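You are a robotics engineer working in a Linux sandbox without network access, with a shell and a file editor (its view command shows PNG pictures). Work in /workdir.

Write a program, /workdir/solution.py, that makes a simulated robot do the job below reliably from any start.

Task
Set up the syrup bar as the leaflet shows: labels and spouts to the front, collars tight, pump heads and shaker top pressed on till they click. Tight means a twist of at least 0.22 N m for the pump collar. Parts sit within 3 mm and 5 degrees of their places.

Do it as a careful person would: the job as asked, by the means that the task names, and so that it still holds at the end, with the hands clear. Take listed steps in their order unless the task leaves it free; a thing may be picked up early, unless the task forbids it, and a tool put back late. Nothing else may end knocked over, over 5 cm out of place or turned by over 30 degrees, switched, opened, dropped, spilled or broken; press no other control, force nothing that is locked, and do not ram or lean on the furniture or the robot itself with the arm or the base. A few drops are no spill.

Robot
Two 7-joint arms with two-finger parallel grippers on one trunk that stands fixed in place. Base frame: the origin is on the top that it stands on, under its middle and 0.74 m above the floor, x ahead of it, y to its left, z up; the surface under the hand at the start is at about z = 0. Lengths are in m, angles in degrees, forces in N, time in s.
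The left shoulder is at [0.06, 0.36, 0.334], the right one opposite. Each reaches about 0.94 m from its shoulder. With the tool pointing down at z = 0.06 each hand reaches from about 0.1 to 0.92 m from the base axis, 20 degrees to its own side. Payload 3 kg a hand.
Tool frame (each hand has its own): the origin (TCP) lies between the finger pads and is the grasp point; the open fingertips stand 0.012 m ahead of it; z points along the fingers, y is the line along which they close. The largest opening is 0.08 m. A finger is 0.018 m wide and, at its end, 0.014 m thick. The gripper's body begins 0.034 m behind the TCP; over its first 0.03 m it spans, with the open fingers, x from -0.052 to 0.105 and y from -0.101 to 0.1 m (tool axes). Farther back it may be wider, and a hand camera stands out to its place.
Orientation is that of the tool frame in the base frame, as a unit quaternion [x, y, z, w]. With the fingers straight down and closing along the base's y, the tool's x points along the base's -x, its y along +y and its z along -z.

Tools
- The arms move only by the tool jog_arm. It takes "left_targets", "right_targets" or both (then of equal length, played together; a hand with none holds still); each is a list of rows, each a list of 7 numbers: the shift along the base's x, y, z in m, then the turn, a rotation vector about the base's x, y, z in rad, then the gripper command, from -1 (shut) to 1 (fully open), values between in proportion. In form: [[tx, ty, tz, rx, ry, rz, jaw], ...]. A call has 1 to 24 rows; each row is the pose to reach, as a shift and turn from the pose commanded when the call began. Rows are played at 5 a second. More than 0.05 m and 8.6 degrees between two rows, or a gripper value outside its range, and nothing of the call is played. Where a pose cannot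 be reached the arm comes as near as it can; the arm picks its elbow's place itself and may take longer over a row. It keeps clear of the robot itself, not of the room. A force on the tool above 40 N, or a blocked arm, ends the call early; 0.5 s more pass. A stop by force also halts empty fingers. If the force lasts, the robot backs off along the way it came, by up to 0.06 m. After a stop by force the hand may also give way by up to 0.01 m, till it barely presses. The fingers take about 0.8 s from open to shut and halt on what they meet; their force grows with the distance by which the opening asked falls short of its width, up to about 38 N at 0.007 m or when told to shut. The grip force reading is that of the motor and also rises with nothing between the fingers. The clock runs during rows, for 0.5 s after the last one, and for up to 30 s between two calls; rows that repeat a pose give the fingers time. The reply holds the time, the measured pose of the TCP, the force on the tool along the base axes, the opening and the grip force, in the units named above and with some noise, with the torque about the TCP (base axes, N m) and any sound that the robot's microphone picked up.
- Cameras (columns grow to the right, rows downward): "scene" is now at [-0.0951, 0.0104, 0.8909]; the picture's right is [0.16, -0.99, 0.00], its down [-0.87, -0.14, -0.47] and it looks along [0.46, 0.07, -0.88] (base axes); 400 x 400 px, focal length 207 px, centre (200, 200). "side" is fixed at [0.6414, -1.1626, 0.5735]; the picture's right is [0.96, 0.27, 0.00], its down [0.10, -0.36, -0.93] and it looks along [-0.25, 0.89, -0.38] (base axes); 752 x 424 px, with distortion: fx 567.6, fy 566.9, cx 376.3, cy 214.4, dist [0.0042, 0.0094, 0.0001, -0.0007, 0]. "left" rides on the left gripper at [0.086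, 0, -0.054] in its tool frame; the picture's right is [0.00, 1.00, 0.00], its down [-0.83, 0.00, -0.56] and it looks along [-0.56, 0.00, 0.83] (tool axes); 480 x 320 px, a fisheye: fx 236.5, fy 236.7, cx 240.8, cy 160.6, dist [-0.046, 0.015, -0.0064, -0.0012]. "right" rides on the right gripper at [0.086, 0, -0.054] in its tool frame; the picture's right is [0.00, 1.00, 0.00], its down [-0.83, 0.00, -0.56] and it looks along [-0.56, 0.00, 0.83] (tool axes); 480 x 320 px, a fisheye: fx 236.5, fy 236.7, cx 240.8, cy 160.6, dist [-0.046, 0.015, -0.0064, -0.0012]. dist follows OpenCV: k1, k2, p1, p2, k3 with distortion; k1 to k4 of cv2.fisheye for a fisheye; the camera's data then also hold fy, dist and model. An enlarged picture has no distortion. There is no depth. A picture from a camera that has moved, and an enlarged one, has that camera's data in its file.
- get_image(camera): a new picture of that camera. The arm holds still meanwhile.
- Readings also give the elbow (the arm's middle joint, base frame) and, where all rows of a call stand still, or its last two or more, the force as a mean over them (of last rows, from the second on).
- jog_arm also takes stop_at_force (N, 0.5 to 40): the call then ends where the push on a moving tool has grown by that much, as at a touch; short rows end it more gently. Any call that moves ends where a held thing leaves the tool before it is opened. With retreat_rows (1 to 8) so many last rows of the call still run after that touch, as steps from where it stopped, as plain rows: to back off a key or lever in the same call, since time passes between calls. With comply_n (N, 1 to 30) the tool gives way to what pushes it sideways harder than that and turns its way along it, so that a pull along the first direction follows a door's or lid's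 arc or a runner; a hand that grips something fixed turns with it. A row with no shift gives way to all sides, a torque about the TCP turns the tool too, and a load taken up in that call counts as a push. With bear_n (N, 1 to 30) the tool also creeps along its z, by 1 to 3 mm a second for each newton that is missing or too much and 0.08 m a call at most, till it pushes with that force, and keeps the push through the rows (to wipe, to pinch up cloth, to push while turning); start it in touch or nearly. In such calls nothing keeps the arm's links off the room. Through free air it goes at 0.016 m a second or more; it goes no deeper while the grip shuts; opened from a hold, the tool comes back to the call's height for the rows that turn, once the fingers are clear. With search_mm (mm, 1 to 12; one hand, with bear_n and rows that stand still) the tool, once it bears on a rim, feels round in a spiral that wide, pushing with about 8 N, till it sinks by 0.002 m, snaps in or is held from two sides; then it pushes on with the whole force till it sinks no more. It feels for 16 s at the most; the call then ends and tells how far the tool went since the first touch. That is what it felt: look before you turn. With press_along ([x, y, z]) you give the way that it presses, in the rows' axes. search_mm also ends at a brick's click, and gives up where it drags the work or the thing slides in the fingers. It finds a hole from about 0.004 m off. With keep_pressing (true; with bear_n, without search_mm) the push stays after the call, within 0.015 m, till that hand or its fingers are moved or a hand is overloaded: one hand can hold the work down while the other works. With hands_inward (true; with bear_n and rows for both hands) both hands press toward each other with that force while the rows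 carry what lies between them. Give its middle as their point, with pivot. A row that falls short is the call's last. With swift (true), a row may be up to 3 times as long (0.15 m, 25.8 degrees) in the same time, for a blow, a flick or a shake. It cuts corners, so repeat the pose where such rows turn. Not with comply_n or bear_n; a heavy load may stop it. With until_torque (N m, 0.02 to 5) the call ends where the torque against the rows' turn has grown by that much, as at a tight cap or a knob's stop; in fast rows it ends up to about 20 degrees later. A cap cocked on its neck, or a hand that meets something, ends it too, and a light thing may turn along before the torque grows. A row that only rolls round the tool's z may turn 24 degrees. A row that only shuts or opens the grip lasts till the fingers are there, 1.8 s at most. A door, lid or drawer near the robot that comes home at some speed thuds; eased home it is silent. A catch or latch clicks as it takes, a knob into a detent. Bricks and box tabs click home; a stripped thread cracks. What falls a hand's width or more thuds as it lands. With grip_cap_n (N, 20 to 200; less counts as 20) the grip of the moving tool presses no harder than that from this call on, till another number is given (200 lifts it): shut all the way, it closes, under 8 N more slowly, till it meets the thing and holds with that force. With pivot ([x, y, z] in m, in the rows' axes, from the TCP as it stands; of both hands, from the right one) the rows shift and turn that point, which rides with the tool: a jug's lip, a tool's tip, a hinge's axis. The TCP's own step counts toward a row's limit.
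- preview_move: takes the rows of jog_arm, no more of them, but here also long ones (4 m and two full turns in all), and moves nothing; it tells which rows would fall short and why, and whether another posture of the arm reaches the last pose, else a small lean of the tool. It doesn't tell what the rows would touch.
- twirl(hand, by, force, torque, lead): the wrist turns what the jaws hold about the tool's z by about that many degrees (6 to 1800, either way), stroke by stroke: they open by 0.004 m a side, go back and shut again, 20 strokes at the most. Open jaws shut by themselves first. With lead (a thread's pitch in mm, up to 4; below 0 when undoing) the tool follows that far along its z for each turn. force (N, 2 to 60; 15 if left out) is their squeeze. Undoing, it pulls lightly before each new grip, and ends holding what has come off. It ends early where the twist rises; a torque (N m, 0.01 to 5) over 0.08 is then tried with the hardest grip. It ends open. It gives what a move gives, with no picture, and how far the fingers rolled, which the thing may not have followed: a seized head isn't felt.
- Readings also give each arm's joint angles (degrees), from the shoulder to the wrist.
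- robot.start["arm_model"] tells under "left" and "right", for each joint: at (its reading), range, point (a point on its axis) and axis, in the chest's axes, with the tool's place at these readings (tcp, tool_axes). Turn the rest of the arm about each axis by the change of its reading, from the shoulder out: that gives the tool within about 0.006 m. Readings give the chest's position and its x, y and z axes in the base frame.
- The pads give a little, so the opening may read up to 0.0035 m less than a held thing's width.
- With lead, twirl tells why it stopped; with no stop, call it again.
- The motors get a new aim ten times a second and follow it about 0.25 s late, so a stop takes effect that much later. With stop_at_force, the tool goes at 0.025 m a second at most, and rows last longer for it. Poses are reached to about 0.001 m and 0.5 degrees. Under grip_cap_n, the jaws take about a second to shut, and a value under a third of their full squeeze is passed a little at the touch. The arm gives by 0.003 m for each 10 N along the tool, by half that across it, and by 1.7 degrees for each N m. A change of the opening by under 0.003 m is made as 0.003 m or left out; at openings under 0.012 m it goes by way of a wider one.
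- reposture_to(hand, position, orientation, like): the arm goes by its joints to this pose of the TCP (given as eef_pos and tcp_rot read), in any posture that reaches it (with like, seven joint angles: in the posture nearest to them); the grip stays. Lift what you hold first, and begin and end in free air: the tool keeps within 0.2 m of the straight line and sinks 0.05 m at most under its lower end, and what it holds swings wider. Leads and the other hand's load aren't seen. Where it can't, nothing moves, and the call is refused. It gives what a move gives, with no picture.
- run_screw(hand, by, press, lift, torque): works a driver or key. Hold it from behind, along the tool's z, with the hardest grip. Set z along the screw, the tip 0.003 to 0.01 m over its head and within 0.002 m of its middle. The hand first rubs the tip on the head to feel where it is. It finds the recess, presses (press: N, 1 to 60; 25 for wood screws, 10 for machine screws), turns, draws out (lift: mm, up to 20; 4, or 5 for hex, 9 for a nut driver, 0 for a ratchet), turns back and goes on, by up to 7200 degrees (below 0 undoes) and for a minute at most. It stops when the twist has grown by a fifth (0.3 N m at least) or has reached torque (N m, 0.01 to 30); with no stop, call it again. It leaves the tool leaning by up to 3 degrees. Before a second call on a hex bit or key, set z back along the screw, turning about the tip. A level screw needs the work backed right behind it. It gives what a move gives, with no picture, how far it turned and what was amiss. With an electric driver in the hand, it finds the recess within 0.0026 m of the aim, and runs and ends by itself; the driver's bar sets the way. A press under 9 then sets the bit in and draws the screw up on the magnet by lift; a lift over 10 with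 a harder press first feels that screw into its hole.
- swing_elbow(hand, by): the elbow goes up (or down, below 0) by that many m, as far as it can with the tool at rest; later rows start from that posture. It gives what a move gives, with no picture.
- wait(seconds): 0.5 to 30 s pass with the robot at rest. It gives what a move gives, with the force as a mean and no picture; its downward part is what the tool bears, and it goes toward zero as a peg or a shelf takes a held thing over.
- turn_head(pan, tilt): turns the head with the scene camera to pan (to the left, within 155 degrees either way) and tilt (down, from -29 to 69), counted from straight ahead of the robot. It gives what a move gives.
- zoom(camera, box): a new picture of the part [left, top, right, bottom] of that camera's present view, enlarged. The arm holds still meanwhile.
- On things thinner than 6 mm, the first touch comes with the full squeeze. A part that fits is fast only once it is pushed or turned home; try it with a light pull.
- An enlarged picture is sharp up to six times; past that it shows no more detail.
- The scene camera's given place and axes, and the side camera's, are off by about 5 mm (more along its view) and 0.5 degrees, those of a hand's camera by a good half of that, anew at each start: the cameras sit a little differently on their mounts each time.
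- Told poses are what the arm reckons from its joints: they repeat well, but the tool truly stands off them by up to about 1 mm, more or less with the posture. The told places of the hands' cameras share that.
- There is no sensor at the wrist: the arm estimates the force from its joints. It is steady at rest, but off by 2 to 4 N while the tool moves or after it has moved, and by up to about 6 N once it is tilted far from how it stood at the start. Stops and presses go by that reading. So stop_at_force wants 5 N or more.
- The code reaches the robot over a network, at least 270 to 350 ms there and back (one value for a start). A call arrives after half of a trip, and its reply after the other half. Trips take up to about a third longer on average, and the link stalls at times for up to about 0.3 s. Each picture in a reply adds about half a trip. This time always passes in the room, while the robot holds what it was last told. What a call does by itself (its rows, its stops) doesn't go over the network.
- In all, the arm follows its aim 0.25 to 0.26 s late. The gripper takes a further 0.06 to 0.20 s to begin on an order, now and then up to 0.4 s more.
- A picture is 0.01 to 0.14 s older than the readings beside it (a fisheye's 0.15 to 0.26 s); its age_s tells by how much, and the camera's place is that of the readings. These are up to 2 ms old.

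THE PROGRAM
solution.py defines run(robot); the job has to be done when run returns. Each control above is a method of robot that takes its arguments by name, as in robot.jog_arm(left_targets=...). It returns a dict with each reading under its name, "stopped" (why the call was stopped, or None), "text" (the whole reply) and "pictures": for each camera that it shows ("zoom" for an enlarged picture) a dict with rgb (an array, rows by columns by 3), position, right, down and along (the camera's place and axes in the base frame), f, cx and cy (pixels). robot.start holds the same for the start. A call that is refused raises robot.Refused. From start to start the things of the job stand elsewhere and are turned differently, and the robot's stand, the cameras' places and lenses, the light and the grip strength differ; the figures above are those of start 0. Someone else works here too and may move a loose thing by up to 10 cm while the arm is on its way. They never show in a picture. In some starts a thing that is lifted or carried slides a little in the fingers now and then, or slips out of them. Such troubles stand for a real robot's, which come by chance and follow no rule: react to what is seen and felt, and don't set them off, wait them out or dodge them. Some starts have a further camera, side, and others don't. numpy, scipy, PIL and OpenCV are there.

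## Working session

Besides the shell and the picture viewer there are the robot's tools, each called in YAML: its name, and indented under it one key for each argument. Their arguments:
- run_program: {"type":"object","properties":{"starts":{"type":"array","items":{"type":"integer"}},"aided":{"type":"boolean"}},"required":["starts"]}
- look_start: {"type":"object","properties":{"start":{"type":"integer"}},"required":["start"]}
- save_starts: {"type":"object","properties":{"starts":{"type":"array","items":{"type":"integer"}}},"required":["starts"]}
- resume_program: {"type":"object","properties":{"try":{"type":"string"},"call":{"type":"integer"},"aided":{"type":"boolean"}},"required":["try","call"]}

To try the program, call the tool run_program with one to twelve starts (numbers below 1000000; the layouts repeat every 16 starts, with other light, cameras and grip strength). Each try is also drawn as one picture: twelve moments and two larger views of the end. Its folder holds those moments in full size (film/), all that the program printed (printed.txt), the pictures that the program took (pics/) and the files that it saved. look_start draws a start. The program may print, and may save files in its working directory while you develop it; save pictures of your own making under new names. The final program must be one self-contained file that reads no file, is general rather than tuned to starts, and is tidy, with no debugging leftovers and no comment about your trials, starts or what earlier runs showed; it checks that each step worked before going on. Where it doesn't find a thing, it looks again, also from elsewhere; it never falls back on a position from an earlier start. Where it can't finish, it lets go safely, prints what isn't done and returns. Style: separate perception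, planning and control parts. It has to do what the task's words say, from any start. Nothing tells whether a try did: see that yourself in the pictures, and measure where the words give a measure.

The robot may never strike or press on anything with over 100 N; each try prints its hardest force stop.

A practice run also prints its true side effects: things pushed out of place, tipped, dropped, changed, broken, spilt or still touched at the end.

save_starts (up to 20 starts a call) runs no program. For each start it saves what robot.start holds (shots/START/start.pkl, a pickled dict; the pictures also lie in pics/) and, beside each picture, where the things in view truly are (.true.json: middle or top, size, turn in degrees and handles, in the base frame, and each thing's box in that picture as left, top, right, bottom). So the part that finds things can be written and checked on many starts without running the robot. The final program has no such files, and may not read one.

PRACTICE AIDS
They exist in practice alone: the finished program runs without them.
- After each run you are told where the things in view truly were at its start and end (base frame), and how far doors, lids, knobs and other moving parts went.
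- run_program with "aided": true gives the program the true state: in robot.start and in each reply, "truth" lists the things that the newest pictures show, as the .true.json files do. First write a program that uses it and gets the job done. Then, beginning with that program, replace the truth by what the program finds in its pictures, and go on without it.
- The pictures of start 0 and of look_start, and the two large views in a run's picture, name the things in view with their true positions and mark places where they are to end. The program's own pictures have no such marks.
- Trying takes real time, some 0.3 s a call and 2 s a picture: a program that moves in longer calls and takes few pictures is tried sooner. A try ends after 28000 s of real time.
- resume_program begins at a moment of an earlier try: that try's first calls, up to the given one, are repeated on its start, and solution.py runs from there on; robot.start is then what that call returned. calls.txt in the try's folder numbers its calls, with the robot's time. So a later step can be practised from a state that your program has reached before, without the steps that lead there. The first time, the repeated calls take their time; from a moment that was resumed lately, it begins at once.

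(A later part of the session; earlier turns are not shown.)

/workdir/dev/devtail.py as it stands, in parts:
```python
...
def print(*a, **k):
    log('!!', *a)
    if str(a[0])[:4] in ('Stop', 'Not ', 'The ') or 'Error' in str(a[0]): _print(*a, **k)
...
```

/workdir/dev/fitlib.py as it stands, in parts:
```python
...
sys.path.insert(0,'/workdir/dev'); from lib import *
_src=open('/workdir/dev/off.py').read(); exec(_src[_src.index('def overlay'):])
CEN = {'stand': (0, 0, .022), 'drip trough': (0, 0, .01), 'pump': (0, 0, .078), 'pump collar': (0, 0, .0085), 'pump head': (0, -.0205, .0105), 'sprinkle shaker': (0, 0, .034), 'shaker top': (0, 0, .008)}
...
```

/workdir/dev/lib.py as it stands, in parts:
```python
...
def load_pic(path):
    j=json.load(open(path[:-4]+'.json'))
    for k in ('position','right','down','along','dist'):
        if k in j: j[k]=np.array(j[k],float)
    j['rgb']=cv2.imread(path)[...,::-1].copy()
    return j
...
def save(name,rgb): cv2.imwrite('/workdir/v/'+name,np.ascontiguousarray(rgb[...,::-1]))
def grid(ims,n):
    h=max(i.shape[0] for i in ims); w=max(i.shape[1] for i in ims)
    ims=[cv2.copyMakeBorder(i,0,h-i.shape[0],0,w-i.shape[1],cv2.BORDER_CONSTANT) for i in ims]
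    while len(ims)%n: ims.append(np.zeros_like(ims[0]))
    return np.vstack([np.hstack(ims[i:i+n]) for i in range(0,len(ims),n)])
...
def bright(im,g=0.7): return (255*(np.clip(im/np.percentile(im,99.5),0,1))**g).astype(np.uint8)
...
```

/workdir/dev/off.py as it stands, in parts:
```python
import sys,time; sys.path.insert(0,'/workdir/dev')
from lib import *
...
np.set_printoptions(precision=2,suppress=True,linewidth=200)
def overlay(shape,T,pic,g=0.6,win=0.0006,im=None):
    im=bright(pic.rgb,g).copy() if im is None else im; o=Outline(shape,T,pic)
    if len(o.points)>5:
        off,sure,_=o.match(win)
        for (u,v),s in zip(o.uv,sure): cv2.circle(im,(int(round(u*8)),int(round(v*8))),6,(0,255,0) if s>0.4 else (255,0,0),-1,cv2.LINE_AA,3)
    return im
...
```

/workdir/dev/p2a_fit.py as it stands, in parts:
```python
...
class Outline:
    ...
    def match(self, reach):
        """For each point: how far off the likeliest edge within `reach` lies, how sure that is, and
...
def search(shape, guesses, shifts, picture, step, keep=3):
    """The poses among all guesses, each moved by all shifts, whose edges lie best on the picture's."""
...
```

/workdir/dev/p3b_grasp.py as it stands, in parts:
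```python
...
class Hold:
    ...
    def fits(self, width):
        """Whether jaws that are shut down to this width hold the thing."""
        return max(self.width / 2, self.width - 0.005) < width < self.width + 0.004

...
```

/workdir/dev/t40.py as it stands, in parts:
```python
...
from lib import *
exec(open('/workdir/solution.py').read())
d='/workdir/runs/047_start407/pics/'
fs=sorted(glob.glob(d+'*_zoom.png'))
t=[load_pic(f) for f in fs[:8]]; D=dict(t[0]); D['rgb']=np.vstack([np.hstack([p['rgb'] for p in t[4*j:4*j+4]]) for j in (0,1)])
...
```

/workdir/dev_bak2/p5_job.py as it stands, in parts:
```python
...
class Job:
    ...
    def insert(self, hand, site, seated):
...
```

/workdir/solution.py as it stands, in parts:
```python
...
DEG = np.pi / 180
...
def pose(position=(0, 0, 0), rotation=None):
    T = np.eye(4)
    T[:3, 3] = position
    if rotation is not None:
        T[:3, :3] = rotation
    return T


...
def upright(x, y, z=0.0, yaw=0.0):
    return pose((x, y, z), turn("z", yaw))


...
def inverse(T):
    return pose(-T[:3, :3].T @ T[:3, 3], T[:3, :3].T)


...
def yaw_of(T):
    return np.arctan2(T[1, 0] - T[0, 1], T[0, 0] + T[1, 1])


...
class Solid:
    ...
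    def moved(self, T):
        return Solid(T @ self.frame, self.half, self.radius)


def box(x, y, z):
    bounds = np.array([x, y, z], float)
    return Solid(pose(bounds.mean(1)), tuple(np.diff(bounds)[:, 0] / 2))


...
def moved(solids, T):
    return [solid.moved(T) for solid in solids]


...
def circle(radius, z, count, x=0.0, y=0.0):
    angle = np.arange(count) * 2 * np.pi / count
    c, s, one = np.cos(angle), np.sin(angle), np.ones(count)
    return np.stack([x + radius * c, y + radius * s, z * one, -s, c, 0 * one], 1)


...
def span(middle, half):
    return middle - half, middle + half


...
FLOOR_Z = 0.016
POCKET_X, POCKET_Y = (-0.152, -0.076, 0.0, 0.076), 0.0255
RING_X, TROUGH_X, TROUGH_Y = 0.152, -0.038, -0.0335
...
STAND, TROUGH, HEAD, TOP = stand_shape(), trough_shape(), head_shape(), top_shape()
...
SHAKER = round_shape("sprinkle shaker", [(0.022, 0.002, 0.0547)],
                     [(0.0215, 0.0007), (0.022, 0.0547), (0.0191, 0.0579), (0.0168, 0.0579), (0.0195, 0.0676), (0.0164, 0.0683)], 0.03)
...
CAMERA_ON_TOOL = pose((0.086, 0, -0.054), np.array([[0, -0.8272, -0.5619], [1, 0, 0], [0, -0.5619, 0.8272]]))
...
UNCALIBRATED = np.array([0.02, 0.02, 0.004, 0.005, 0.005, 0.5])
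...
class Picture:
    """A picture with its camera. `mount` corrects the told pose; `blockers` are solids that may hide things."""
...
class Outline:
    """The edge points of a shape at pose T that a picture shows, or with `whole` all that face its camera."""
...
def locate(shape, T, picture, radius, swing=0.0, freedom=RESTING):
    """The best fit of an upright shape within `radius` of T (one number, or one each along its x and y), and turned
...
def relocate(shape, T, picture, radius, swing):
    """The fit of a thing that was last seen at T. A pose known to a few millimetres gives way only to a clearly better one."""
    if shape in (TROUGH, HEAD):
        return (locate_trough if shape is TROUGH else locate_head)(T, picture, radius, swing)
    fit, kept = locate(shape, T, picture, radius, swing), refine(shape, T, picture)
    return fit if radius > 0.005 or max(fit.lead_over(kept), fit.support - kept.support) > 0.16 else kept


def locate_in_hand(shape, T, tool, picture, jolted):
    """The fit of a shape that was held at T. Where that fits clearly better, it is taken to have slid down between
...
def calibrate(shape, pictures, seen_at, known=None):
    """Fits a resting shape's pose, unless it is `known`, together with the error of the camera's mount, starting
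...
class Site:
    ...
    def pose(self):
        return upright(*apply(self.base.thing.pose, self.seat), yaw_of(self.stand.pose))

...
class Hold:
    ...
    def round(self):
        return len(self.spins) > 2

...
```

```bash
cd /workdir && export OMP_NUM_THREADS=1 OPENBLAS_NUM_THREADS=1 && sed -n '/^def overlay/,/^def [a-z]*(/p' dev/off.py | head -20; cat > dev/t41.py <<'EOF'
import sys; sys.path.insert(0,'/workdir/dev')
from lib import *
exec(open('/workdir/solution.py').read())
_src=open('/workdir/dev/off.py').read(); exec(_src[_src.index('def overlay'):])
np.set_printoptions(precision=2,suppress=True)
d='/workdir/runs/047_start400/pics/'
fs=sorted(glob.glob(d+'*_zoom.png'),key=lambda f:int(f.split('/')[-1].split('_')[0]))
S=upright(0.432,0.036,0,-np.pi/2)
pics=[Picture(load_pic(f),'right') for f in fs[10:12]]
ft=[locate(STAND,S,p,0.024,1.5*DEG,UNCALIBRATED) for p in pics]
S,mount=calibrate(STAND,pics,[f.pose for f in ft]); print(S[:3,3]*1000)
P={n:Picture(load_pic(d+f'{n}_zoom.png'),'right',mount) for n in (626,629,637)}
tool={n:p.told@inverse(CAMERA_ON_TOOL) for n,p in P.items()}
for n in P: print(n,tool[n][:3,3]*1000,np.degrees(np.arccos(-tool[n][2,2])))
def hand_shadow(T,w):
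    solids, inner = [box(span(0, 0.02), span(0, 0.1), (-0.1, -0.034))], w / 2
    for side in (-1, 1):
        solids += [box(span(0, 0.0095), sorted((side * inner, side * (inner + 0.016))), (-0.009, 0.012)),
                   box(span(0, 0.0115), sorted((side * (inner + 0.002), side * (inner + 0.027))), (-0.04, -0.009))]
    return moved(solids,T)
P[626].blockers=hand_shadow(tool[626],.064);P[629].blockers=hand_shadow(tool[629],.064);P[637].blockers=hand_shadow(tool[637],.045)
T=upright(*tool[629][:2,3]); f1=relocate(TOP,T,P[626],0.012,6*DEG); print(f1.pose[:3,3]*1000,f1.support)
T=upright(*f1.pose[:2,3],0,yaw_of(f1.pose)); f2=relocate(TOP,T,P[629],0.003,2*DEG); print(f2.pose[:3,3]*1000,f2.support)
T=upright(*f2.pose[:2,3],0,yaw_of(f2.pose)); held=inverse(tool[629])@T
G=tool[637]@held; f3=locate_in_hand(TOP,G,tool[637],P[637],False); ch=inverse(tool[637])@f3.pose@inverse(G)@tool[637]
print(f3.pose[:3,3]*1000,f3.support,ch[:3,3]*1000,np.degrees(Rotation.from_matrix(ch[:3,:3]).as_rotvec()))
f5=locate_in_hand(TOP,G,tool[637],P[637],True); ch=inverse(tool[637])@f5.pose@inverse(G)@tool[637]
print(f5.pose[:3,3]*1000,f5.support,ch[:3,3]*1000,np.degrees(Rotation.from_matrix(ch[:3,:3]).as_rotvec()))
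K=S@upright(RING_X,POCKET_Y,FLOOR_Z); f4=relocate(SHAKER,K,P[637],0.005,4*DEG); print(K[:3,3]*1000,f4.pose[:3,3]*1000,f4.support)
def ov(p,items,k=2):
    im=cv2.resize(bright(p.rgb),None,fx=k,fy=k,interpolation=cv2.INTER_CUBIC)
    for sh,T,c in items:
        for u in Outline(sh,T,p).uv: cv2.circle(im,tuple(np.round((u+.5)*k-.5).astype(int).tolist()),1,c,-1)
    return im
save('a.png',grid([ov(P[629],[(TOP,f2.pose,(0,255,0))]),ov(P[637],[(TOP,f3.pose,(0,255,0)),(SHAKER,f4.pose,(0,0,255))])],2))
EOF
python3 dev/t41.py
```

```text
def overlay(shape,T,pic,g=0.6,win=0.0006,im=None):
    im=bright(pic.rgb,g).copy() if im is None else im; o=Outline(shape,T,pic)
    if len(o.points)>5:
        off,sure,_=o.match(win)
        for (u,v),s in zip(o.uv,sure): cv2.circle(im,(int(round(u*8)),int(round(v*8))),6,(0,255,0) if s>0.4 else (255,0,0),-1,cv2.LINE_AA,3)
    return im
def desc(T): return f'xyz {T[:3,3]*1000} yaw {np.degrees(yaw_of(T)):.2f} lean {np.degrees(lean_of(T)):.2f}'
[432.6   36.17  -0.01]
626 [152.47 -40.06  79.12] 26.937154836148817
629 [120.47 -40.58  16.79] 26.923027761829204
637 [ 457.57 -115.25  141.26] 26.847172171832565
[127.27 -37.23  -0.38] 0.5981823670930376
[126.04 -37.28  -0.32] 0.36697601984770767
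[ 462.59 -114.57  122.36] 0.7270171510483233 [-0.33  0.32  2.51] [ 0.03 -0.28 -0.57]
[ 462.47 -114.45  122.38] 0.7401355797424156 [-0.44  0.31  2.53] [ 0.01 -0.47 -0.71]
[ 457.5  -115.93   15.97] [ 457.49 -115.79   15.94] 0.2072686057236499
```

View /workdir/v/a.png

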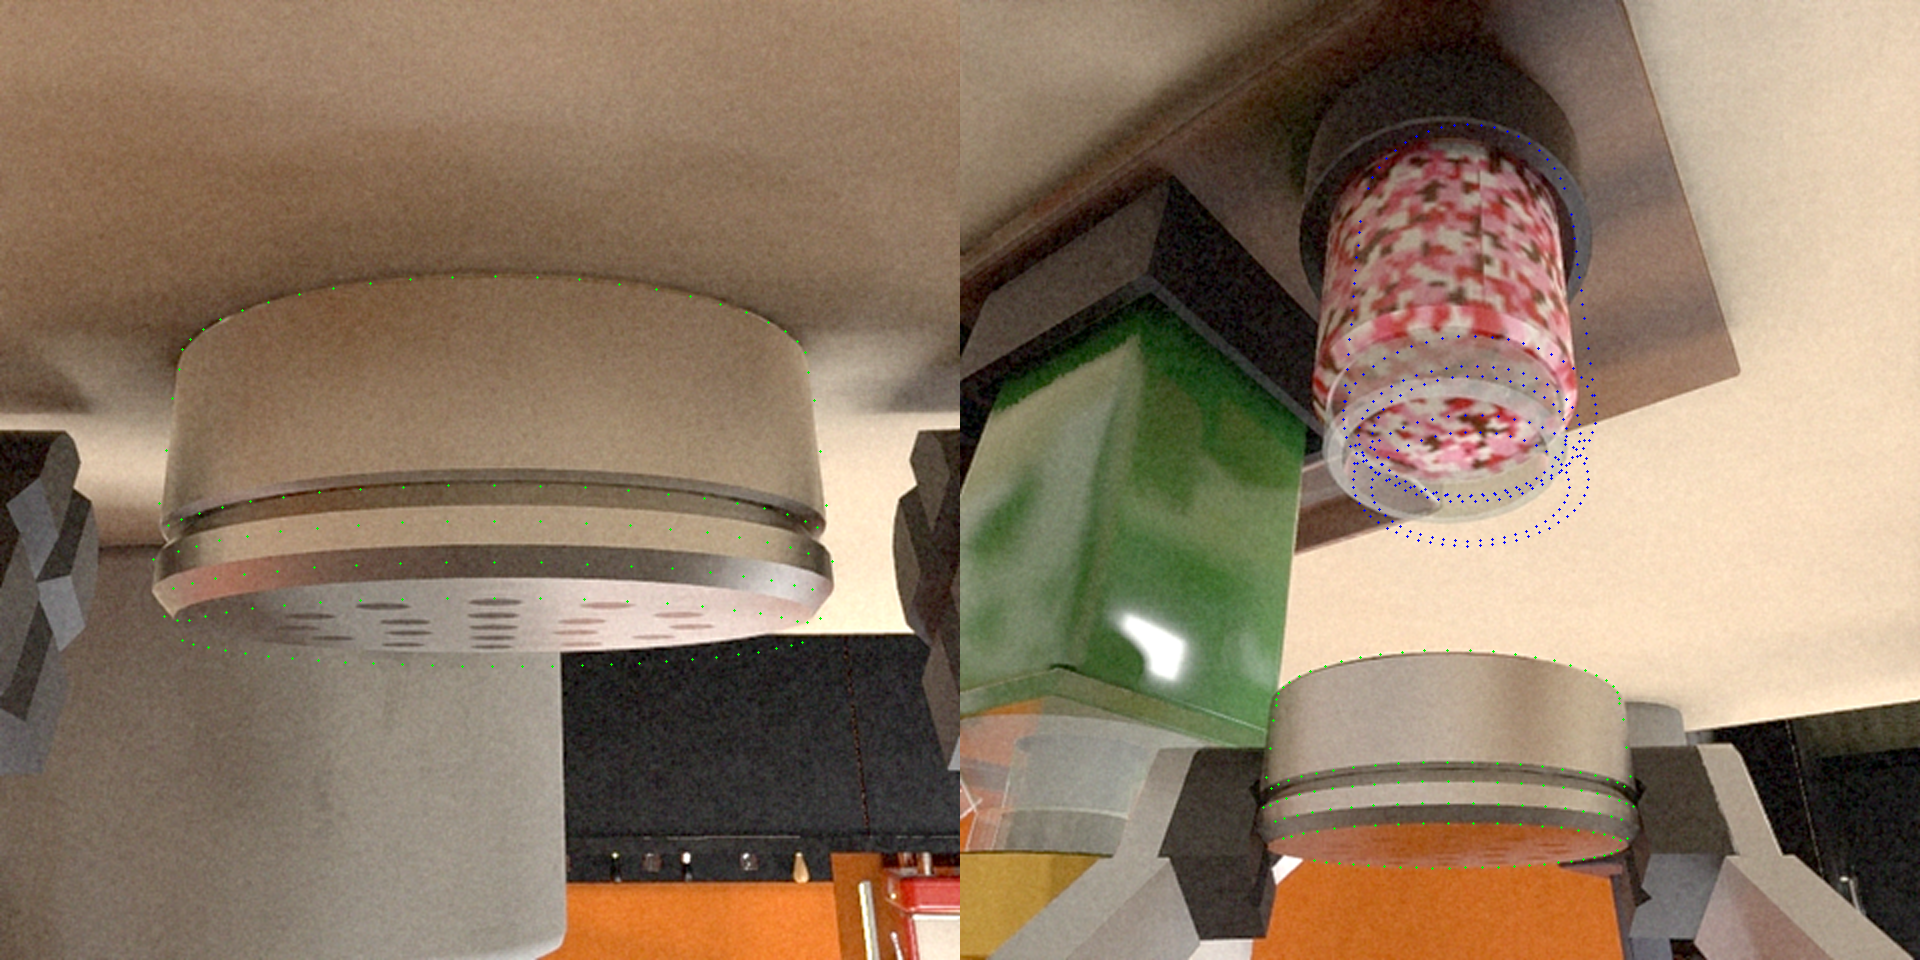

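```bash
cd /workdir && export OMP_NUM_THREADS=1 OPENBLAS_NUM_THREADS=1 && sed -i 's/fs\[10:12\]/fs[8:10]/' dev/t41.py && python3 dev/t41.py
```

```text
[431.94  35.74   0.01]
626 [152.47 -40.06  79.12] 26.937154836148817
629 [120.47 -40.58  16.79] 26.923027761829204
637 [ 457.57 -115.25  141.26] 26.847172171832565
[120.71 -41.19  -0.34] 0.6503049237227593
[119.45 -40.9   -0.49] 0.4089656777817822
[ 455.53 -114.84  122.56] 0.7189405443438535 [0.09 0.27 2.09] [ 0.02 -0.37 -0.02]
[ 455.3  -114.62  122.58] 0.7305432904513819 [-0.12  0.22  2.19] [ 0.02 -0.65 -0.16]
[ 456.56 -116.4    16.02] [ 458.89 -116.45   15.76] 0.46391821351105733
```

View /workdir/v/a.png

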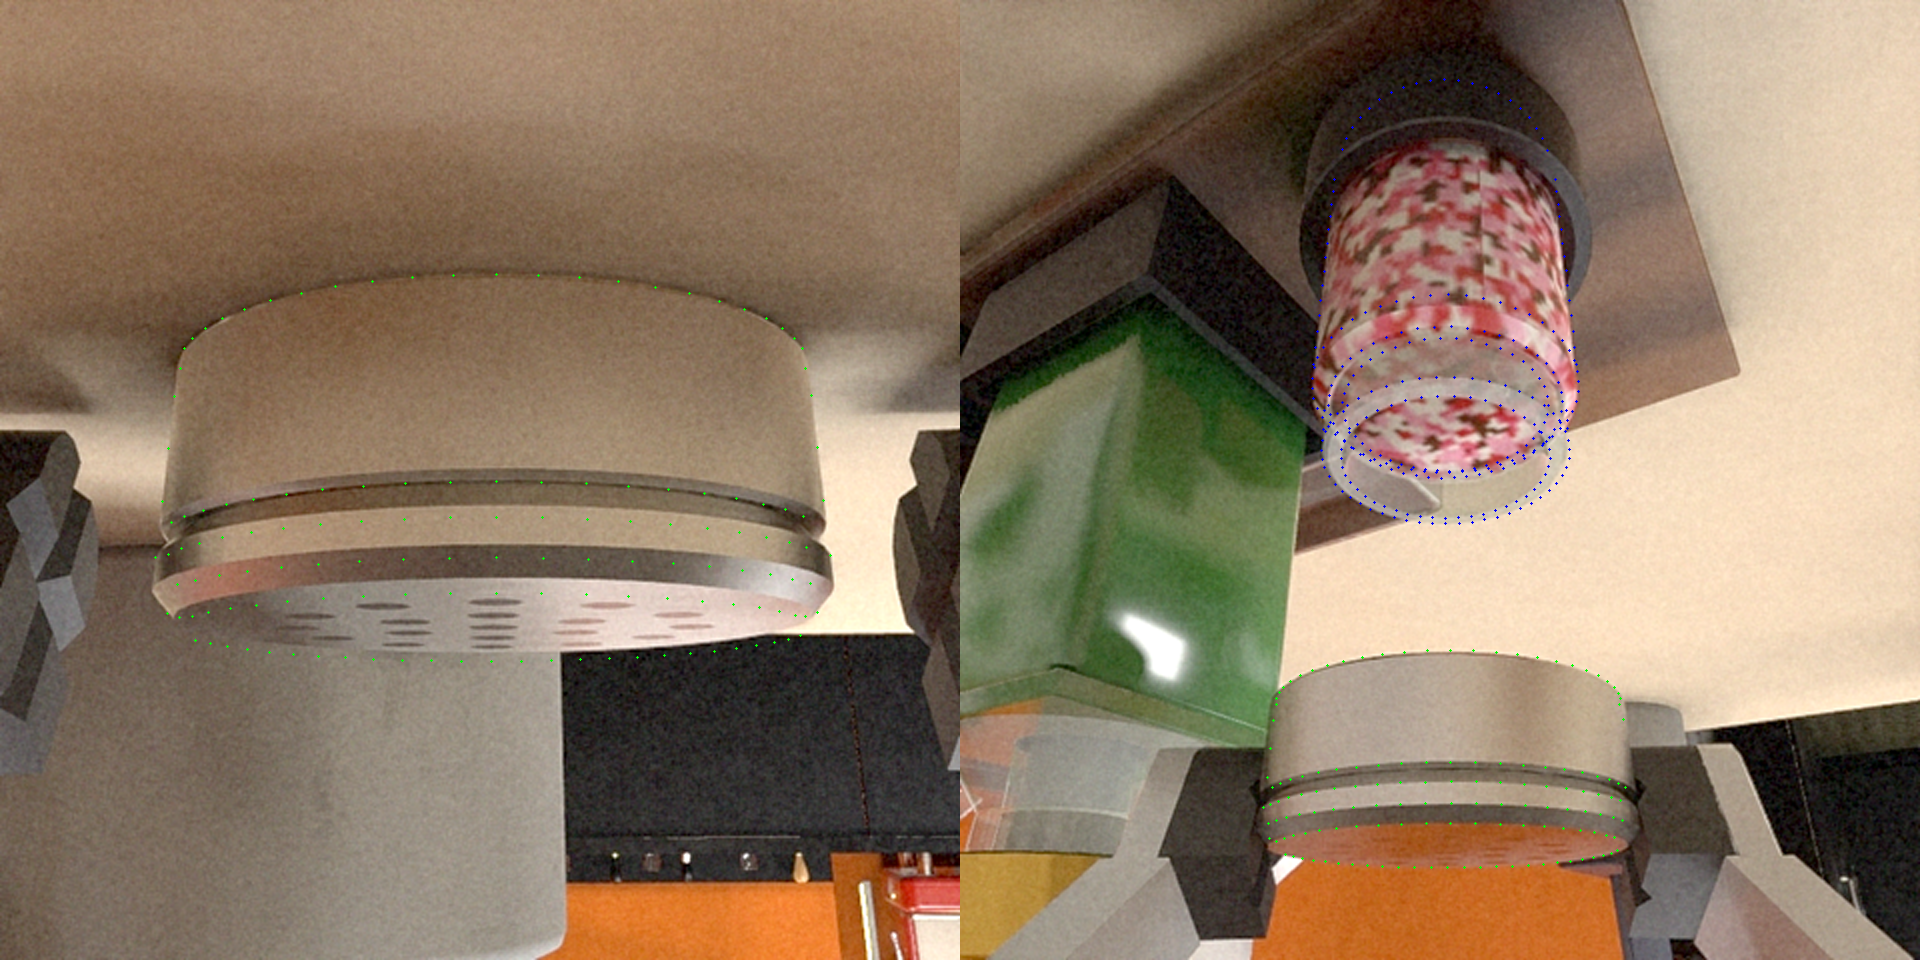

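```bash
cd /workdir && export OMP_NUM_THREADS=1 OPENBLAS_NUM_THREADS=1 && cat > dev/t42.py <<'EOF'
import glob,re,pickle,collections,numpy as np
rows=[]
for d in sorted(glob.glob('/workdir/runs/0[234]*_start*')):
    r=int(d.split('/')[-1][:3])
    if r<28 or r in (30,31,33,34,47): continue
    try: L=open(d+'/log.txt').read().split('\n'); F=pickle.load(open(d+'/fits.pkl','rb'))
    except Exception: continue
    H={f['n']:f for f in F if f['kind']=='hand'}
    site=None; cur=None
    for l in L:
        if l.startswith('=='): site=l[3:]; cur=None
        m=re.match(r'   #(\d+) in hand',l)
        if m and int(m[1]) in H:
            f=H[int(m[1])]; T=f['tool']; tilt=round(np.degrees(np.arcsin(-T[2,0])))
            if cur is None or cur['push']: cur=dict(run=d[14:],site=site,shape=f['shape'],push=[],spiral=None,base=None,snap=False,trouble=[]); rows.append(cur)
            cur.update(n=int(m[1]),tilt=tilt,base=None)
        elif cur is not None:
            m=re.match(r'   #(\d+) measure (.*?) \d.*?ERR \[(.*?)\]',l)
            if m and int(m[1])==cur['n']: cur['base']=np.array(m[3].split(),float)
            m=re.search(r"jog_arm \{'stop_at_force': (7|11|22|33)\}",l)
            if m: cur['push'].append(int(m[1]))
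            if 'search_mm' in l: cur['spiral']=l
            if l.startswith('#') and ('snap' in l or 'click' in l): cur['snap']=True
            if l.startswith('!!'): cur['trouble'].append(l[3:])
rows=[r for r in rows if r['push'] and r['base'] is not None]
pickle.dump(rows,open('/tmp/rows.pkl','wb'))
G=collections.defaultdict(list)
for r in rows: G[('flask' if 'flask' in r['shape'] else r['shape'],int(round(r['tilt']/13.5))*15)].append(r)
for k in sorted(G):
    g=G[k]; e=np.array([np.linalg.norm(r['base'][:2]) for r in g])
    print(k,len(g),'11N',sum(11 in r['push'] for r in g),'spiral',sum(bool(r['spiral']) for r in g),'33N',sum(33 in r['push'] for r in g),'nosnap',sum(not r['snap'] for r in g) if k[0] in('pump head','shaker top') else '','base err med %.1f max %.1f'%(np.median(e),e.max()))
for r in rows:
    if r['spiral']: print(r['run'],r['n'],r['site'][:22],r['tilt'],r['base'],r['push'],r['snap'],r['trouble'][:1],r['spiral'].split(' w ')[1][12:150])
EOF
python3 dev/t42.py
```

```text
('drip trough', -15) 36 11N 16 spiral 10 33N 0 nosnap  base err med 1.1 max 1.9
('drip trough', 0) 98 11N 40 spiral 26 33N 0 nosnap  base err med 0.9 max 2.8
('drip trough', 15) 7 11N 2 spiral 1 33N 0 nosnap  base err med 1.5 max 6.6
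('drip trough', 30) 5 11N 5 spiral 4 33N 0 nosnap  base err med 1.3 max 5.4
('flask', -45) 8 11N 4 spiral 2 33N 0 nosnap  base err med 0.8 max 3.4
('flask', -30) 14 11N 3 spiral 2 33N 0 nosnap  base err med 0.6 max 1.7
('flask', -15) 44 11N 2 spiral 0 33N 0 nosnap  base err med 0.8 max 1.7
('flask', 0) 331 11N 23 spiral 5 33N 0 nosnap  base err med 0.9 max 4.5
('flask', 15) 37 11N 3 spiral 2 33N 0 nosnap  base err med 1.0 max 2.8
('flask', 30) 12 11N 8 spiral 0 33N 0 nosnap  base err med 1.5 max 3.2
('pump', -30) 1 11N 0 spiral 0 33N 0 nosnap  base err med 0.6 max 0.6
('pump', -15) 121 11N 5 spiral 0 33N 0 nosnap  base err med 1.1 max 3.4
('pump', 0) 269 11N 3 spiral 0 33N 0 nosnap  base err med 1.0 max 3.6
('pump', 15) 33 11N 1 spiral 1 33N 0 nosnap  base err med 0.9 max 1.9
('pump collar', 0) 419 11N 39 spiral 9 33N 0 nosnap  base err med 0.9 max 3.3
('pump head', -45) 7 11N 0 spiral 0 33N 0 nosnap 0 base err med 0.5 max 1.4
('pump head', -30) 35 11N 2 spiral 0 33N 0 nosnap 0 base err med 0.9 max 2.9
('pump head', -15) 52 11N 1 spiral 0 33N 0 nosnap 0 base err med 0.9 max 2.0
('pump head', 0) 239 11N 9 spiral 3 33N 0 nosnap 2 base err med 1.0 max 3.9
('pump head', 15) 58 11N 4 spiral 2 33N 0 nosnap 2 base err med 0.9 max 2.7
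('pump head', 30) 19 11N 3 spiral 3 33N 0 nosnap 1 base err med 0.6 max 1.9
('shaker top', -45) 5 11N 0 spiral 0 33N 0 nosnap 0 base err med 1.2 max 2.2
('shaker top', -30) 11 11N 2 spiral 2 33N 0 nosnap 0 base err med 0.7 max 1.6
('shaker top', -15) 31 11N 3 spiral 0 33N 0 nosnap 0 base err med 1.0 max 2.3
('shaker top', 0) 25 11N 10 spiral 3 33N 2 nosnap 0 base err med 1.0 max 1.8
('shaker top', 15) 12 11N 2 spiral 1 33N 1 nosnap 0 base err med 1.1 max 2.3
('shaker top', 30) 15 11N 11 spiral 3 33N 2 nosnap 2 base err med 1.0 max 2.3
('sprinkle shaker', -30) 27 11N 1 spiral 0 33N 0 nosnap  base err med 0.8 max 1.8
('sprinkle shaker', 15) 67 11N 24 spiral 7 33N 0 nosnap  base err med 1.0 max 2.4
('sprinkle shaker', 30) 5 11N 3 spiral 2 33N 0 nosnap  base err med 1.1 max 1.9
028_start114 401 head of the cake batte 27 [ 0.6 -1.1 -0.1] [7, 11, 22] True []  the right tool went since the first touch: [-0.0002, 0.0006, -0.0032]
028_start118 151 mint flask 0 [2.8 1.3 0. ] [7, 11] False []  the left tool went since the first touch: [-0.0033, -0.0015, -0.028] | stopped in row 3 (left hand): it sank and bears again, or is held 
028_start118 558 sprinkle shaker 27 [ 0.2  1.1 -0. ] [7, 11] False [] the left tool went since the first touch: [-0.0008, 0.0015, -0.0175] | stopped in row 3 (left hand): it sank and bears again, or is held f
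028_start120 61 drip trough 0 [ 0.8  0.8 -0.4] [7, 11] False []  the right tool went since the first touch: [-0.0004, -0.0058, -0.0033] | stopped in row 3 (right hand): it sank and bears again, or is he
028_start122 95 drip trough -1 [0.1 1.2 0.2] [7, 11] False []  the right tool went since the first touch: [-0.0012, -0.0045, -0.003] | stopped in row 3 (right hand): it sank and bears again, or is hel
028_start122 226 raspberry flask -30 [ 0.1  0.4 -0. ] [7, 11] False ['raspberry flask: the raspberry flask does not go in']  the left tool went since the first touch: [-0.0029, -0.0006, -0.0008]
028_start122 240 raspberry flask -31 [-0.3  0.5 -0. ] [7, 11] False ['raspberry flask: the raspberry flask does not go in']  the left tool went since the first touch: [0.0006, -0.0038, -0.0009]
028_start125 342 collar of the chocolat 0 [ 0.2 -0.9  0.1] [7, 11] False [] the left tool went since the first touch: [-0.0026, 0.0025, -0.0059]
029_start108 545 sprinkle shaker 15 [ 0.4  1.1 -0. ] [7, 11] False []  the right tool went since the first touch: [0.0002, 0.0007, -0.0164] | stopped in row 3 (right hand): it sank and bears again, or is held
029_start109 363 collar of the chocolat 0 [1.6 0.4 0. ] [7, 11] False []  the right tool went since the first touch: [0.0009, 0.0004, -0.017] | stopped in row 3 (right hand): it sank and bears again, or is held 
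029_start118 199 mint flask 0 [2.9 1.3 0. ] [7, 11] False []  the left tool went since the first touch: [-0.0023, -0.0009, -0.0279] | stopped in row 3 (left hand): it sank and bears again, or is held
029_start120 105 drip trough 0 [1.  1.3 0.1] [7, 11] False []  the right tool went since the first touch: [-0.0005, -0.0051, -0.0033] | stopped in row 3 (right hand): it sank and bears again, or is he
029_start121 520 sprinkle shaker 15 [1.  0.4 0. ] [7, 11] False []  the left tool went since the first touch: [-0.0012, 0.0011, 0.0001] | stopped in row 3 (left hand): it sank and bears again, or is held f
032_start100 72 drip trough 0 [ 0.5 -0.1  0.4] [7, 11] False ['drip trough: the drip trough does not go in']  the right tool went since the first touch: [-0.0006, -0.0022, 0.0001] | stopped in row 3 (right hand): it sank and bears again, or is hel
032_start100 580 sprinkle shaker 15 [ 0.7 -0.9 -0. ] [7, 11] False []  the right tool went since the first touch: [0.0003, 0.0007, -0.0164] | stopped in row 3 (right hand): it sank and bears again, or is held
032_start101 596 head of the chocolate  15 [ 0.8  0.3 -0.1] [7, 11] False ['head of the chocolate flask: the pump head does not go in']  the left tool went since the first touch: [0.0001, -0.0001, 0.0]
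032_start101 603 head of the chocolate  15 [ 0.7  0.1 -0.1] [7, 11] False ['head of the chocolate flask: the pump head does not go in']  the left tool went since the first touch: [0.0, 0.0008, 0.0003]
032_start101 633 head of the chocolate  0 [-0.3 -0.1 -0.1] [7, 11] False ['head of the chocolate flask: the pump head does not go in']  the left tool went since the first touch: [-0.0002, -0.0004, 0.0005]
032_start101 642 head of the chocolate  0 [ 0.1  0.2 -0. ] [7, 11] False ['head of the chocolate flask: the pump head does not go in']  the left tool went since the first touch: [-0.0002, -0.0002, -0.0001]
032_start96 605 shaker top 27 [-0.6  0.9  0.1] [7, 11] True []  the left tool went since the first touch: [0.0005, -0.0004, -0.0059] | heard: snap | stopped in row 3 (left hand): it sank and bears agai
035_start109 181 raspberry flask 0 [ 0.3 -0.9  0.1] [7, 11] False ['raspberry flask: the raspberry flask does not go in'] the right tool went since the first touch: [-0.0012, 0.0008, -0.0008]
035_start109 192 raspberry flask 0 [ 0.5 -0.8  0. ] [7, 11] False ['raspberry flask: the raspberry flask does not go in']  the right tool went since the first touch: [-0.0013, 0.0005, -0.0007]
036_start145 295 collar of the cake bat 0 [0.2 1.1 0.1] [7, 11] False []  the right tool went since the first touch: [-0.0007, 0.0002, -0.0053]
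036_start147 436 head of the chocolate  0 [0.1 0.3 0.1] [7, 11, 22] True []  the right tool went since the first touch: [-0.0012, -0.0004, -0.0051]
036_start149 61 drip trough -15 [-0.3  1.1  0.4] [7, 11] False ['drip trough: the drip trough does not go in']  the left tool went since the first touch: [-0.0011, 0.0081, -0.0002]
036_start149 72 drip trough -15 [-0.6  1.1  0.3] [7, 11, 7] False ['drip trough: the drip trough does not go in']  the left tool went since the first touch: [-0.0004, 0.0053, -0.0002]
036_start150 597 sprinkle shaker 27 [-0.8  0.1 -0. ] [7, 11] False []  the left tool went since the first touch: [-0.0016, -0.0006, 0.0]
036_start155 542 shaker top 0 [ 0.1 -1.6  0.2] [7, 11, 22] True []  the left tool went since the first touch: [-0.0003, 0.0004, -0.0067] | stopped in row 3 (left hand): it sank and bears again, or is held 
037_start103 92 drip trough 21 [0.1 3.2 0.3] [7, 11] False []  the right tool went since the first touch: [0.0013, -0.0012, -0.0057] | stopped in row 3 (right hand): it sank and bears again, or is hel
037_start104 107 drip trough 0 [0.8 1.3 0.1] [7, 11] False []  the right tool went since the first touch: [-0.0005, -0.0033, -0.0032] | stopped in row 3 (right hand): it sank and bears again, or is he
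037_start132 83 drip trough 0 [-0.1  2.6  0.3] [7, 11] False []  the right tool went since the first touch: [0.0014, -0.0025, -0.0027] | stopped in row 3 (right hand): it sank and bears again, or is hel
038_start156 124 chocolate flask 0 [ 0.7  0.6 -0.1] [7, 11] False []  the left tool went since the first touch: [-0.0001, -0.0009, -0.0273] | stopped in row 3 (left hand): it sank and bears again, or is held
038_start163 575 shaker top 27 [-0.9 -0.4  0.2] [7, 11, 22] True []  the left tool went since the first touch: [0.0002, -0.001, -0.0049] | stopped in row 3 (left hand): it sank and bears again, or is held f
038_start174 602 shaker top 15 [1.  1.1 0.1] [7, 11, 22, 33] True []  the left tool went since the first touch: [-0.0012, 0.0006, -0.0068] | stopped in row 3 (left hand): it sank and bears again, or is held 
038_start175 526 shaker top -30 [ 0.4  0.5 -0. ] [7, 11, 22] True []  the right tool went since the first touch: [-0.0004, -0.0009, -0.0072] | stopped in row 3 (right hand): it sank and bears again, or is he
039_start177 61 drip trough -15 [ 0.2 -0.8  0.5] [7, 11] False []  the left tool went since the first touch: [-0.0017, -0.0011, -0.0002] | stopped in row 3 (left hand): it sank and bears again, or is held
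039_start177 339 collar of the chocolat 0 [0.7 0.9 0.1] [7, 11] False [] the right tool went since the first touch: [0.0052, -0.0015, -0.0053]
039_start179 542 sprinkle shaker 15 [-0.7  0.2 -0.1] [7, 11] False []  the right tool went since the first touch: [0.0009, -0.0018, -0.0178] | stopped in row 3 (right hand): it sank and bears again, or is hel
039_start180 432 collar of the mint fla 0 [0.4 1.2 0. ] [7, 11] False []  the right tool went since the first touch: [-0.0006, -0.0003, -0.0201] | stopped in row 3 (right hand): it sank and bears again, or is he
039_start182 514 head of the mint flask 27 [-0.  -0.6  0.2] [7, 11, 22] True ['head of the mint flask: the pump head is not where it was']  the left tool went since the first touch: [-0.002, -0.0003, -0.0055] | stopped in row 3 (left hand): it sank and bears again, or is held 
039_start183 132 drip trough 21 [-0.6  1.1  0. ] [7, 11] False []  the right tool went since the first touch: [0.0001, 0.0019, -0.0061] | stopped in row 3 (right hand): it sank and bears again, or is held
039_start183 555 sprinkle shaker 15 [-0.2 -0.4  0. ] [7, 11] False []  the left tool went since the first touch: [-0.0001, 0.0019, 0.0001] | stopped in row 3 (left hand): it sank and bears again, or is held f
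039_start188 553 shaker top 0 [ 0.3 -0.2  0.1] [7, 11, 22] True []  the left tool went since the first touch: [-0.0003, 0.0034, -0.0004]
039_start189 67 drip trough 0 [ 1.9  0.  -0.2] [7, 11] False []  the left tool went since the first touch: [-0.0041, 0.0023, -0.0048] | stopped in row 3 (left hand): it sank and bears again, or is held 
039_start189 375 collar of the raspberr 0 [ 1.7 -0.3  0.1] [7, 11] False []  the right tool went since the first touch: [-0.0007, -0.0001, -0.0202] | stopped in row 3 (right hand): it sank and bears again, or is he
041_start184 104 cake batter flask -45 [ 3.2  0.7 -0. ] [7, 11] False ['cake batter flask: the cake batter flask does not go in']  the left tool went since the first touch: [0.0, -0.0043, -0.0001]
041_start184 121 cake batter flask -45 [ 3.2  1.  -0.1] [7, 11] False ['cake batter flask: the cake batter flask does not go in']  the left tool went since the first touch: [0.0046, 0.0, -0.0004]
041_start185 606 shaker top -30 [ 1.6 -0.3 -0. ] [7, 11, 22] True []  the right tool went since the first touch: [-0.0011, 0.0, -0.0068] | stopped in row 3 (right hand): it sank and bears again, or is held f
041_start186 168 chocolate flask 15 [-1.1 -1.  -0.2] [7, 11] False ['chocolate flask: the chocolate flask does not go in']  the right tool went since the first touch: [-0.0015, -0.0006, -0.0014]
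041_start186 183 chocolate flask 17 [-1.3 -0.9 -0.1] [7, 11] False ['chocolate flask: the chocolate flask does not go in'] the right tool went since the first touch: [0.0006, -0.0036, -0.0011]
041_start186 331 pump of the raspberry  15 [ 0.5 -1.8 -0.5] [7, 11] False ['pump of the raspberry flask: the pump does not go in']  the left tool went since the first touch: [-0.0002, 0.0005, -0.001]
041_start195 607 shaker top 27 [ 1.5 -1.8  0. ] [7, 11] False ['shaker top: the shaker top does not go in']  the left tool went since the first touch: [0.0024, 0.002, -0.0028]
042_start208 440 collar of the mint fla 0 [ 1.5 -0.4  0.1] [7, 11] False []  the left tool went since the first touch: [-0.0006, 0.0024, -0.0055]
042_start209 63 drip trough -15 [ 0.7  1.  -0. ] [7, 11] False []  the left tool went since the first touch: [-0.0014, 0.0008, -0.0001] | stopped in row 3 (left hand): it sank and bears again, or is held 
042_start210 74 drip trough 0 [0.3 1.3 0. ] [7, 11] False [] the right tool went since the first touch: [-0.0012, -0.0025, -0.0002]
042_start211 417 collar of the mint fla 0 [1.2 1.5 0.1] [7, 11] False []  the right tool went since the first touch: [-0.0021, -0.0011, -0.0052] | stopped in row 3 (right hand): it sank and bears again, or is he
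042_start211 587 sprinkle shaker 15 [ 0.1  0.7 -0. ] [7, 11] False []  the right tool went since the first touch: [0.001, -0.0022, -0.0182] | stopped in row 3 (right hand): it sank and bears again, or is held
042_start212 63 drip trough 0 [-0.8 -0.1  0.2] [7, 11] False []  the left tool went since the first touch: [-0.0023, 0.0004, -0.0022] | stopped in row 3 (left hand): it sank and bears again, or is held 
042_start212 537 shaker top 0 [-0.6 -0.4 -0. ] [7, 11, 22, 33] True []  the left tool went since the first touch: [-0.0001, 0.0005, -0.0065] | stopped in row 3 (left hand): it sank and bears again, or is held 
042_start214 72 drip trough -15 [-0.5 -0.7 -0.2] [7, 11] False [] the right tool went since the first touch: [-0.0027, -0.0044, -0.0005]
042_start214 337 collar of the chocolat 0 [ 0.3 -0.5  0. ] [7, 11] False []  the left tool went since the first touch: [-0.0029, -0.0011, -0.0051]
042_start214 514 head of the mint flask 27 [ 0.1  0.1 -0. ] [7, 11] False ['head of the mint flask: the pump head does not go in']  the left tool went since the first touch: [0.0002, -0.0001, 0.0]
042_start215 99 drip trough 25 [ 4.4  3.1 -0.1] [7, 11] False ['drip trough: the stand is not where it was']  the right tool went since the first touch: [-0.0017, -0.0011, -0.0051] | stopped in row 3 (right hand): it sank and bears again, or is he
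042_start215 145 drip trough 15 [ 6.3  2.  -0.3] [7, 11] False []  the right tool went since the first touch: [-0.0003, -0.0025, -0.0046] | stopped in row 3 (right hand): it sank and bears again, or is he
043_start212 91 drip trough 0 [-0.1  1.   0.4] [7, 11] False []  the right tool went since the first touch: [-0.0066, -0.0013, -0.0052] | stopped in row 3 (right hand): it sank and bears again, or is he
043_start212 128 drip trough 0 [-0.3  1.   0.3] [7, 11] False []  the right tool went since the first touch: [-0.0038, -0.0012, -0.0056] | stopped in row 3 (right hand): it sank and bears again, or is he
043_start212 165 drip trough 0 [0.1 1.8 0. ] [7, 11] False []  the right tool went since the first touch: [-0.0021, 0.0018, 0.0] | stopped in row 3 (right hand): it sank and bears again, or is held fr
043_start212 202 drip trough 0 [-0.1  0.9  0.3] [7, 11] False []  the right tool went since the first touch: [-0.0068, -0.0013, -0.0055] | stopped in row 3 (right hand): it sank and bears again, or is he
043_start212 234 drip trough 0 [-0.1  1.   0.3] [7, 11] False []  the right tool went since the first touch: [0.0025, -0.0018, -0.0061] | stopped in row 3 (right hand): it sank and bears again, or is hel
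043_start212 271 drip trough 0 [0.1 1.9 0.1] [7, 11] False []  the right tool went since the first touch: [-0.006, -0.0041, -0.0059] | stopped in row 3 (right hand): it sank and bears again, or is hel
043_start212 308 drip trough 0 [-0.1  1.   0.3] [7, 11] False []  the right tool went since the first touch: [-0.0024, -0.0006, -0.0054] | stopped in row 3 (right hand): it sank and bears again, or is he
043_start212 350 drip trough 0 [-0.2  1.3  0.3] [7, 11] False []  the right tool went since the first touch: [0.0002, 0.0048, -0.0025]
043_start213 64 drip trough -15 [-0.4 -0.1 -0.1] [7, 11] False []  the left tool went since the first touch: [-0.0018, 0.0015, -0.0046] | stopped in row 3 (left hand): it sank and bears again, or is held 
043_start213 102 drip trough -15 [-0.1 -0.3 -0.1] [7, 11] False []  the left tool went since the first touch: [-0.0021, 0.008, -0.0033] | stopped in row 3 (left hand): it sank and bears again, or is held f
043_start213 140 drip trough -15 [-1.  -1.5  0. ] [7, 11] False []  the left tool went since the first touch: [-0.0053, 0.0015, -0.0064] | stopped in row 3 (left hand): it sank and bears again, or is held 
043_start213 176 drip trough -15 [-0.6 -1.5 -0.1] [7, 11] False []  the left tool went since the first touch: [-0.0038, 0.0016, -0.0059] | stopped in row 3 (left hand): it sank and bears again, or is held 
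043_start213 213 drip trough -15 [-0.6 -1.2 -0.1] [7, 11] False []  the left tool went since the first touch: [-0.0029, 0.0037, -0.0033] | stopped in row 3 (left hand): it sank and bears again, or is held 
043_start215 140 drip trough 21 [ 1. -0.  0.] [7, 11] False []  the right tool went since the first touch: [-0.0014, -0.0025, -0.0003]
043_start215 177 drip trough 0 [0.6 0.6 0.2] [7, 11] False []  the right tool went since the first touch: [-0.0041, -0.0026, -0.0065] | stopped in row 3 (right hand): the force on the tool passed its 
043_start215 248 drip trough 0 [0.7 0.4 0.3] [7, 11] False ['drip trough: the drip trough does not go in']  the right tool went since the first touch: [-0.0029, -0.0028, -0.0039] | stopped in row 3 (right hand): it sank and bears again, or is he
043_start215 264 drip trough 0 [0.9 0.8 0.3] [7, 11] False []  the right tool went since the first touch: [0.0004, -0.0021, -0.003] | stopped in row 3 (right hand): it sank and bears again, or is held
043_start215 303 drip trough 0 [0.6 0.4 0.2] [7, 11] False []  the right tool went since the first touch: [0.0023, -0.0017, -0.006] | stopped in row 3 (right hand): it sank and bears again, or is held
043_start215 340 drip trough 0 [0.5 0.7 0.3] [7, 11] False ['drip trough: the drip trough does not go in']  the right tool went since the first touch: [-0.0054, -0.0027, -0.0032] | stopped in row 3 (right hand): it sank and bears again, or is he
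043_start215 356 drip trough 0 [0.7 0.7 0.2] [7, 11] False []  the right tool went since the first touch: [0.0003, -0.0037, -0.0034] | stopped in row 3 (right hand): it sank and bears again, or is hel
043_start215 388 drip trough 0 [ 0.8  1.  -0. ] [7, 11] False ['drip trough: the drip trough does not go in']  the right tool went since the first touch: [0.0015, -0.0061, -0.0008] | stopped in row 3 (right hand): it sank and bears again, or is hel
043_start215 433 drip trough 0 [0.7 0.2 0.3] [7, 11] False []  the right tool went since the first touch: [-0.0002, 0.0037, -0.0033] | stopped in row 3 (right hand): it sank and bears again, or is hel
044_start227 539 sprinkle shaker 15 [ 0.1  0.4 -0. ] [7, 11] False []  the right tool went since the first touch: [0.0004, -0.0014, -0.0172] | stopped in row 3 (right hand): it sank and bears again, or is hel
046_start234 118 drip trough 0 [ 0.2  0.2 -0. ] [7, 11] False []  the right tool went since the first touch: [-0.0018, -0.0024, -0.0024] | stopped in row 3 (right hand): it sank and bears again, or is he
```

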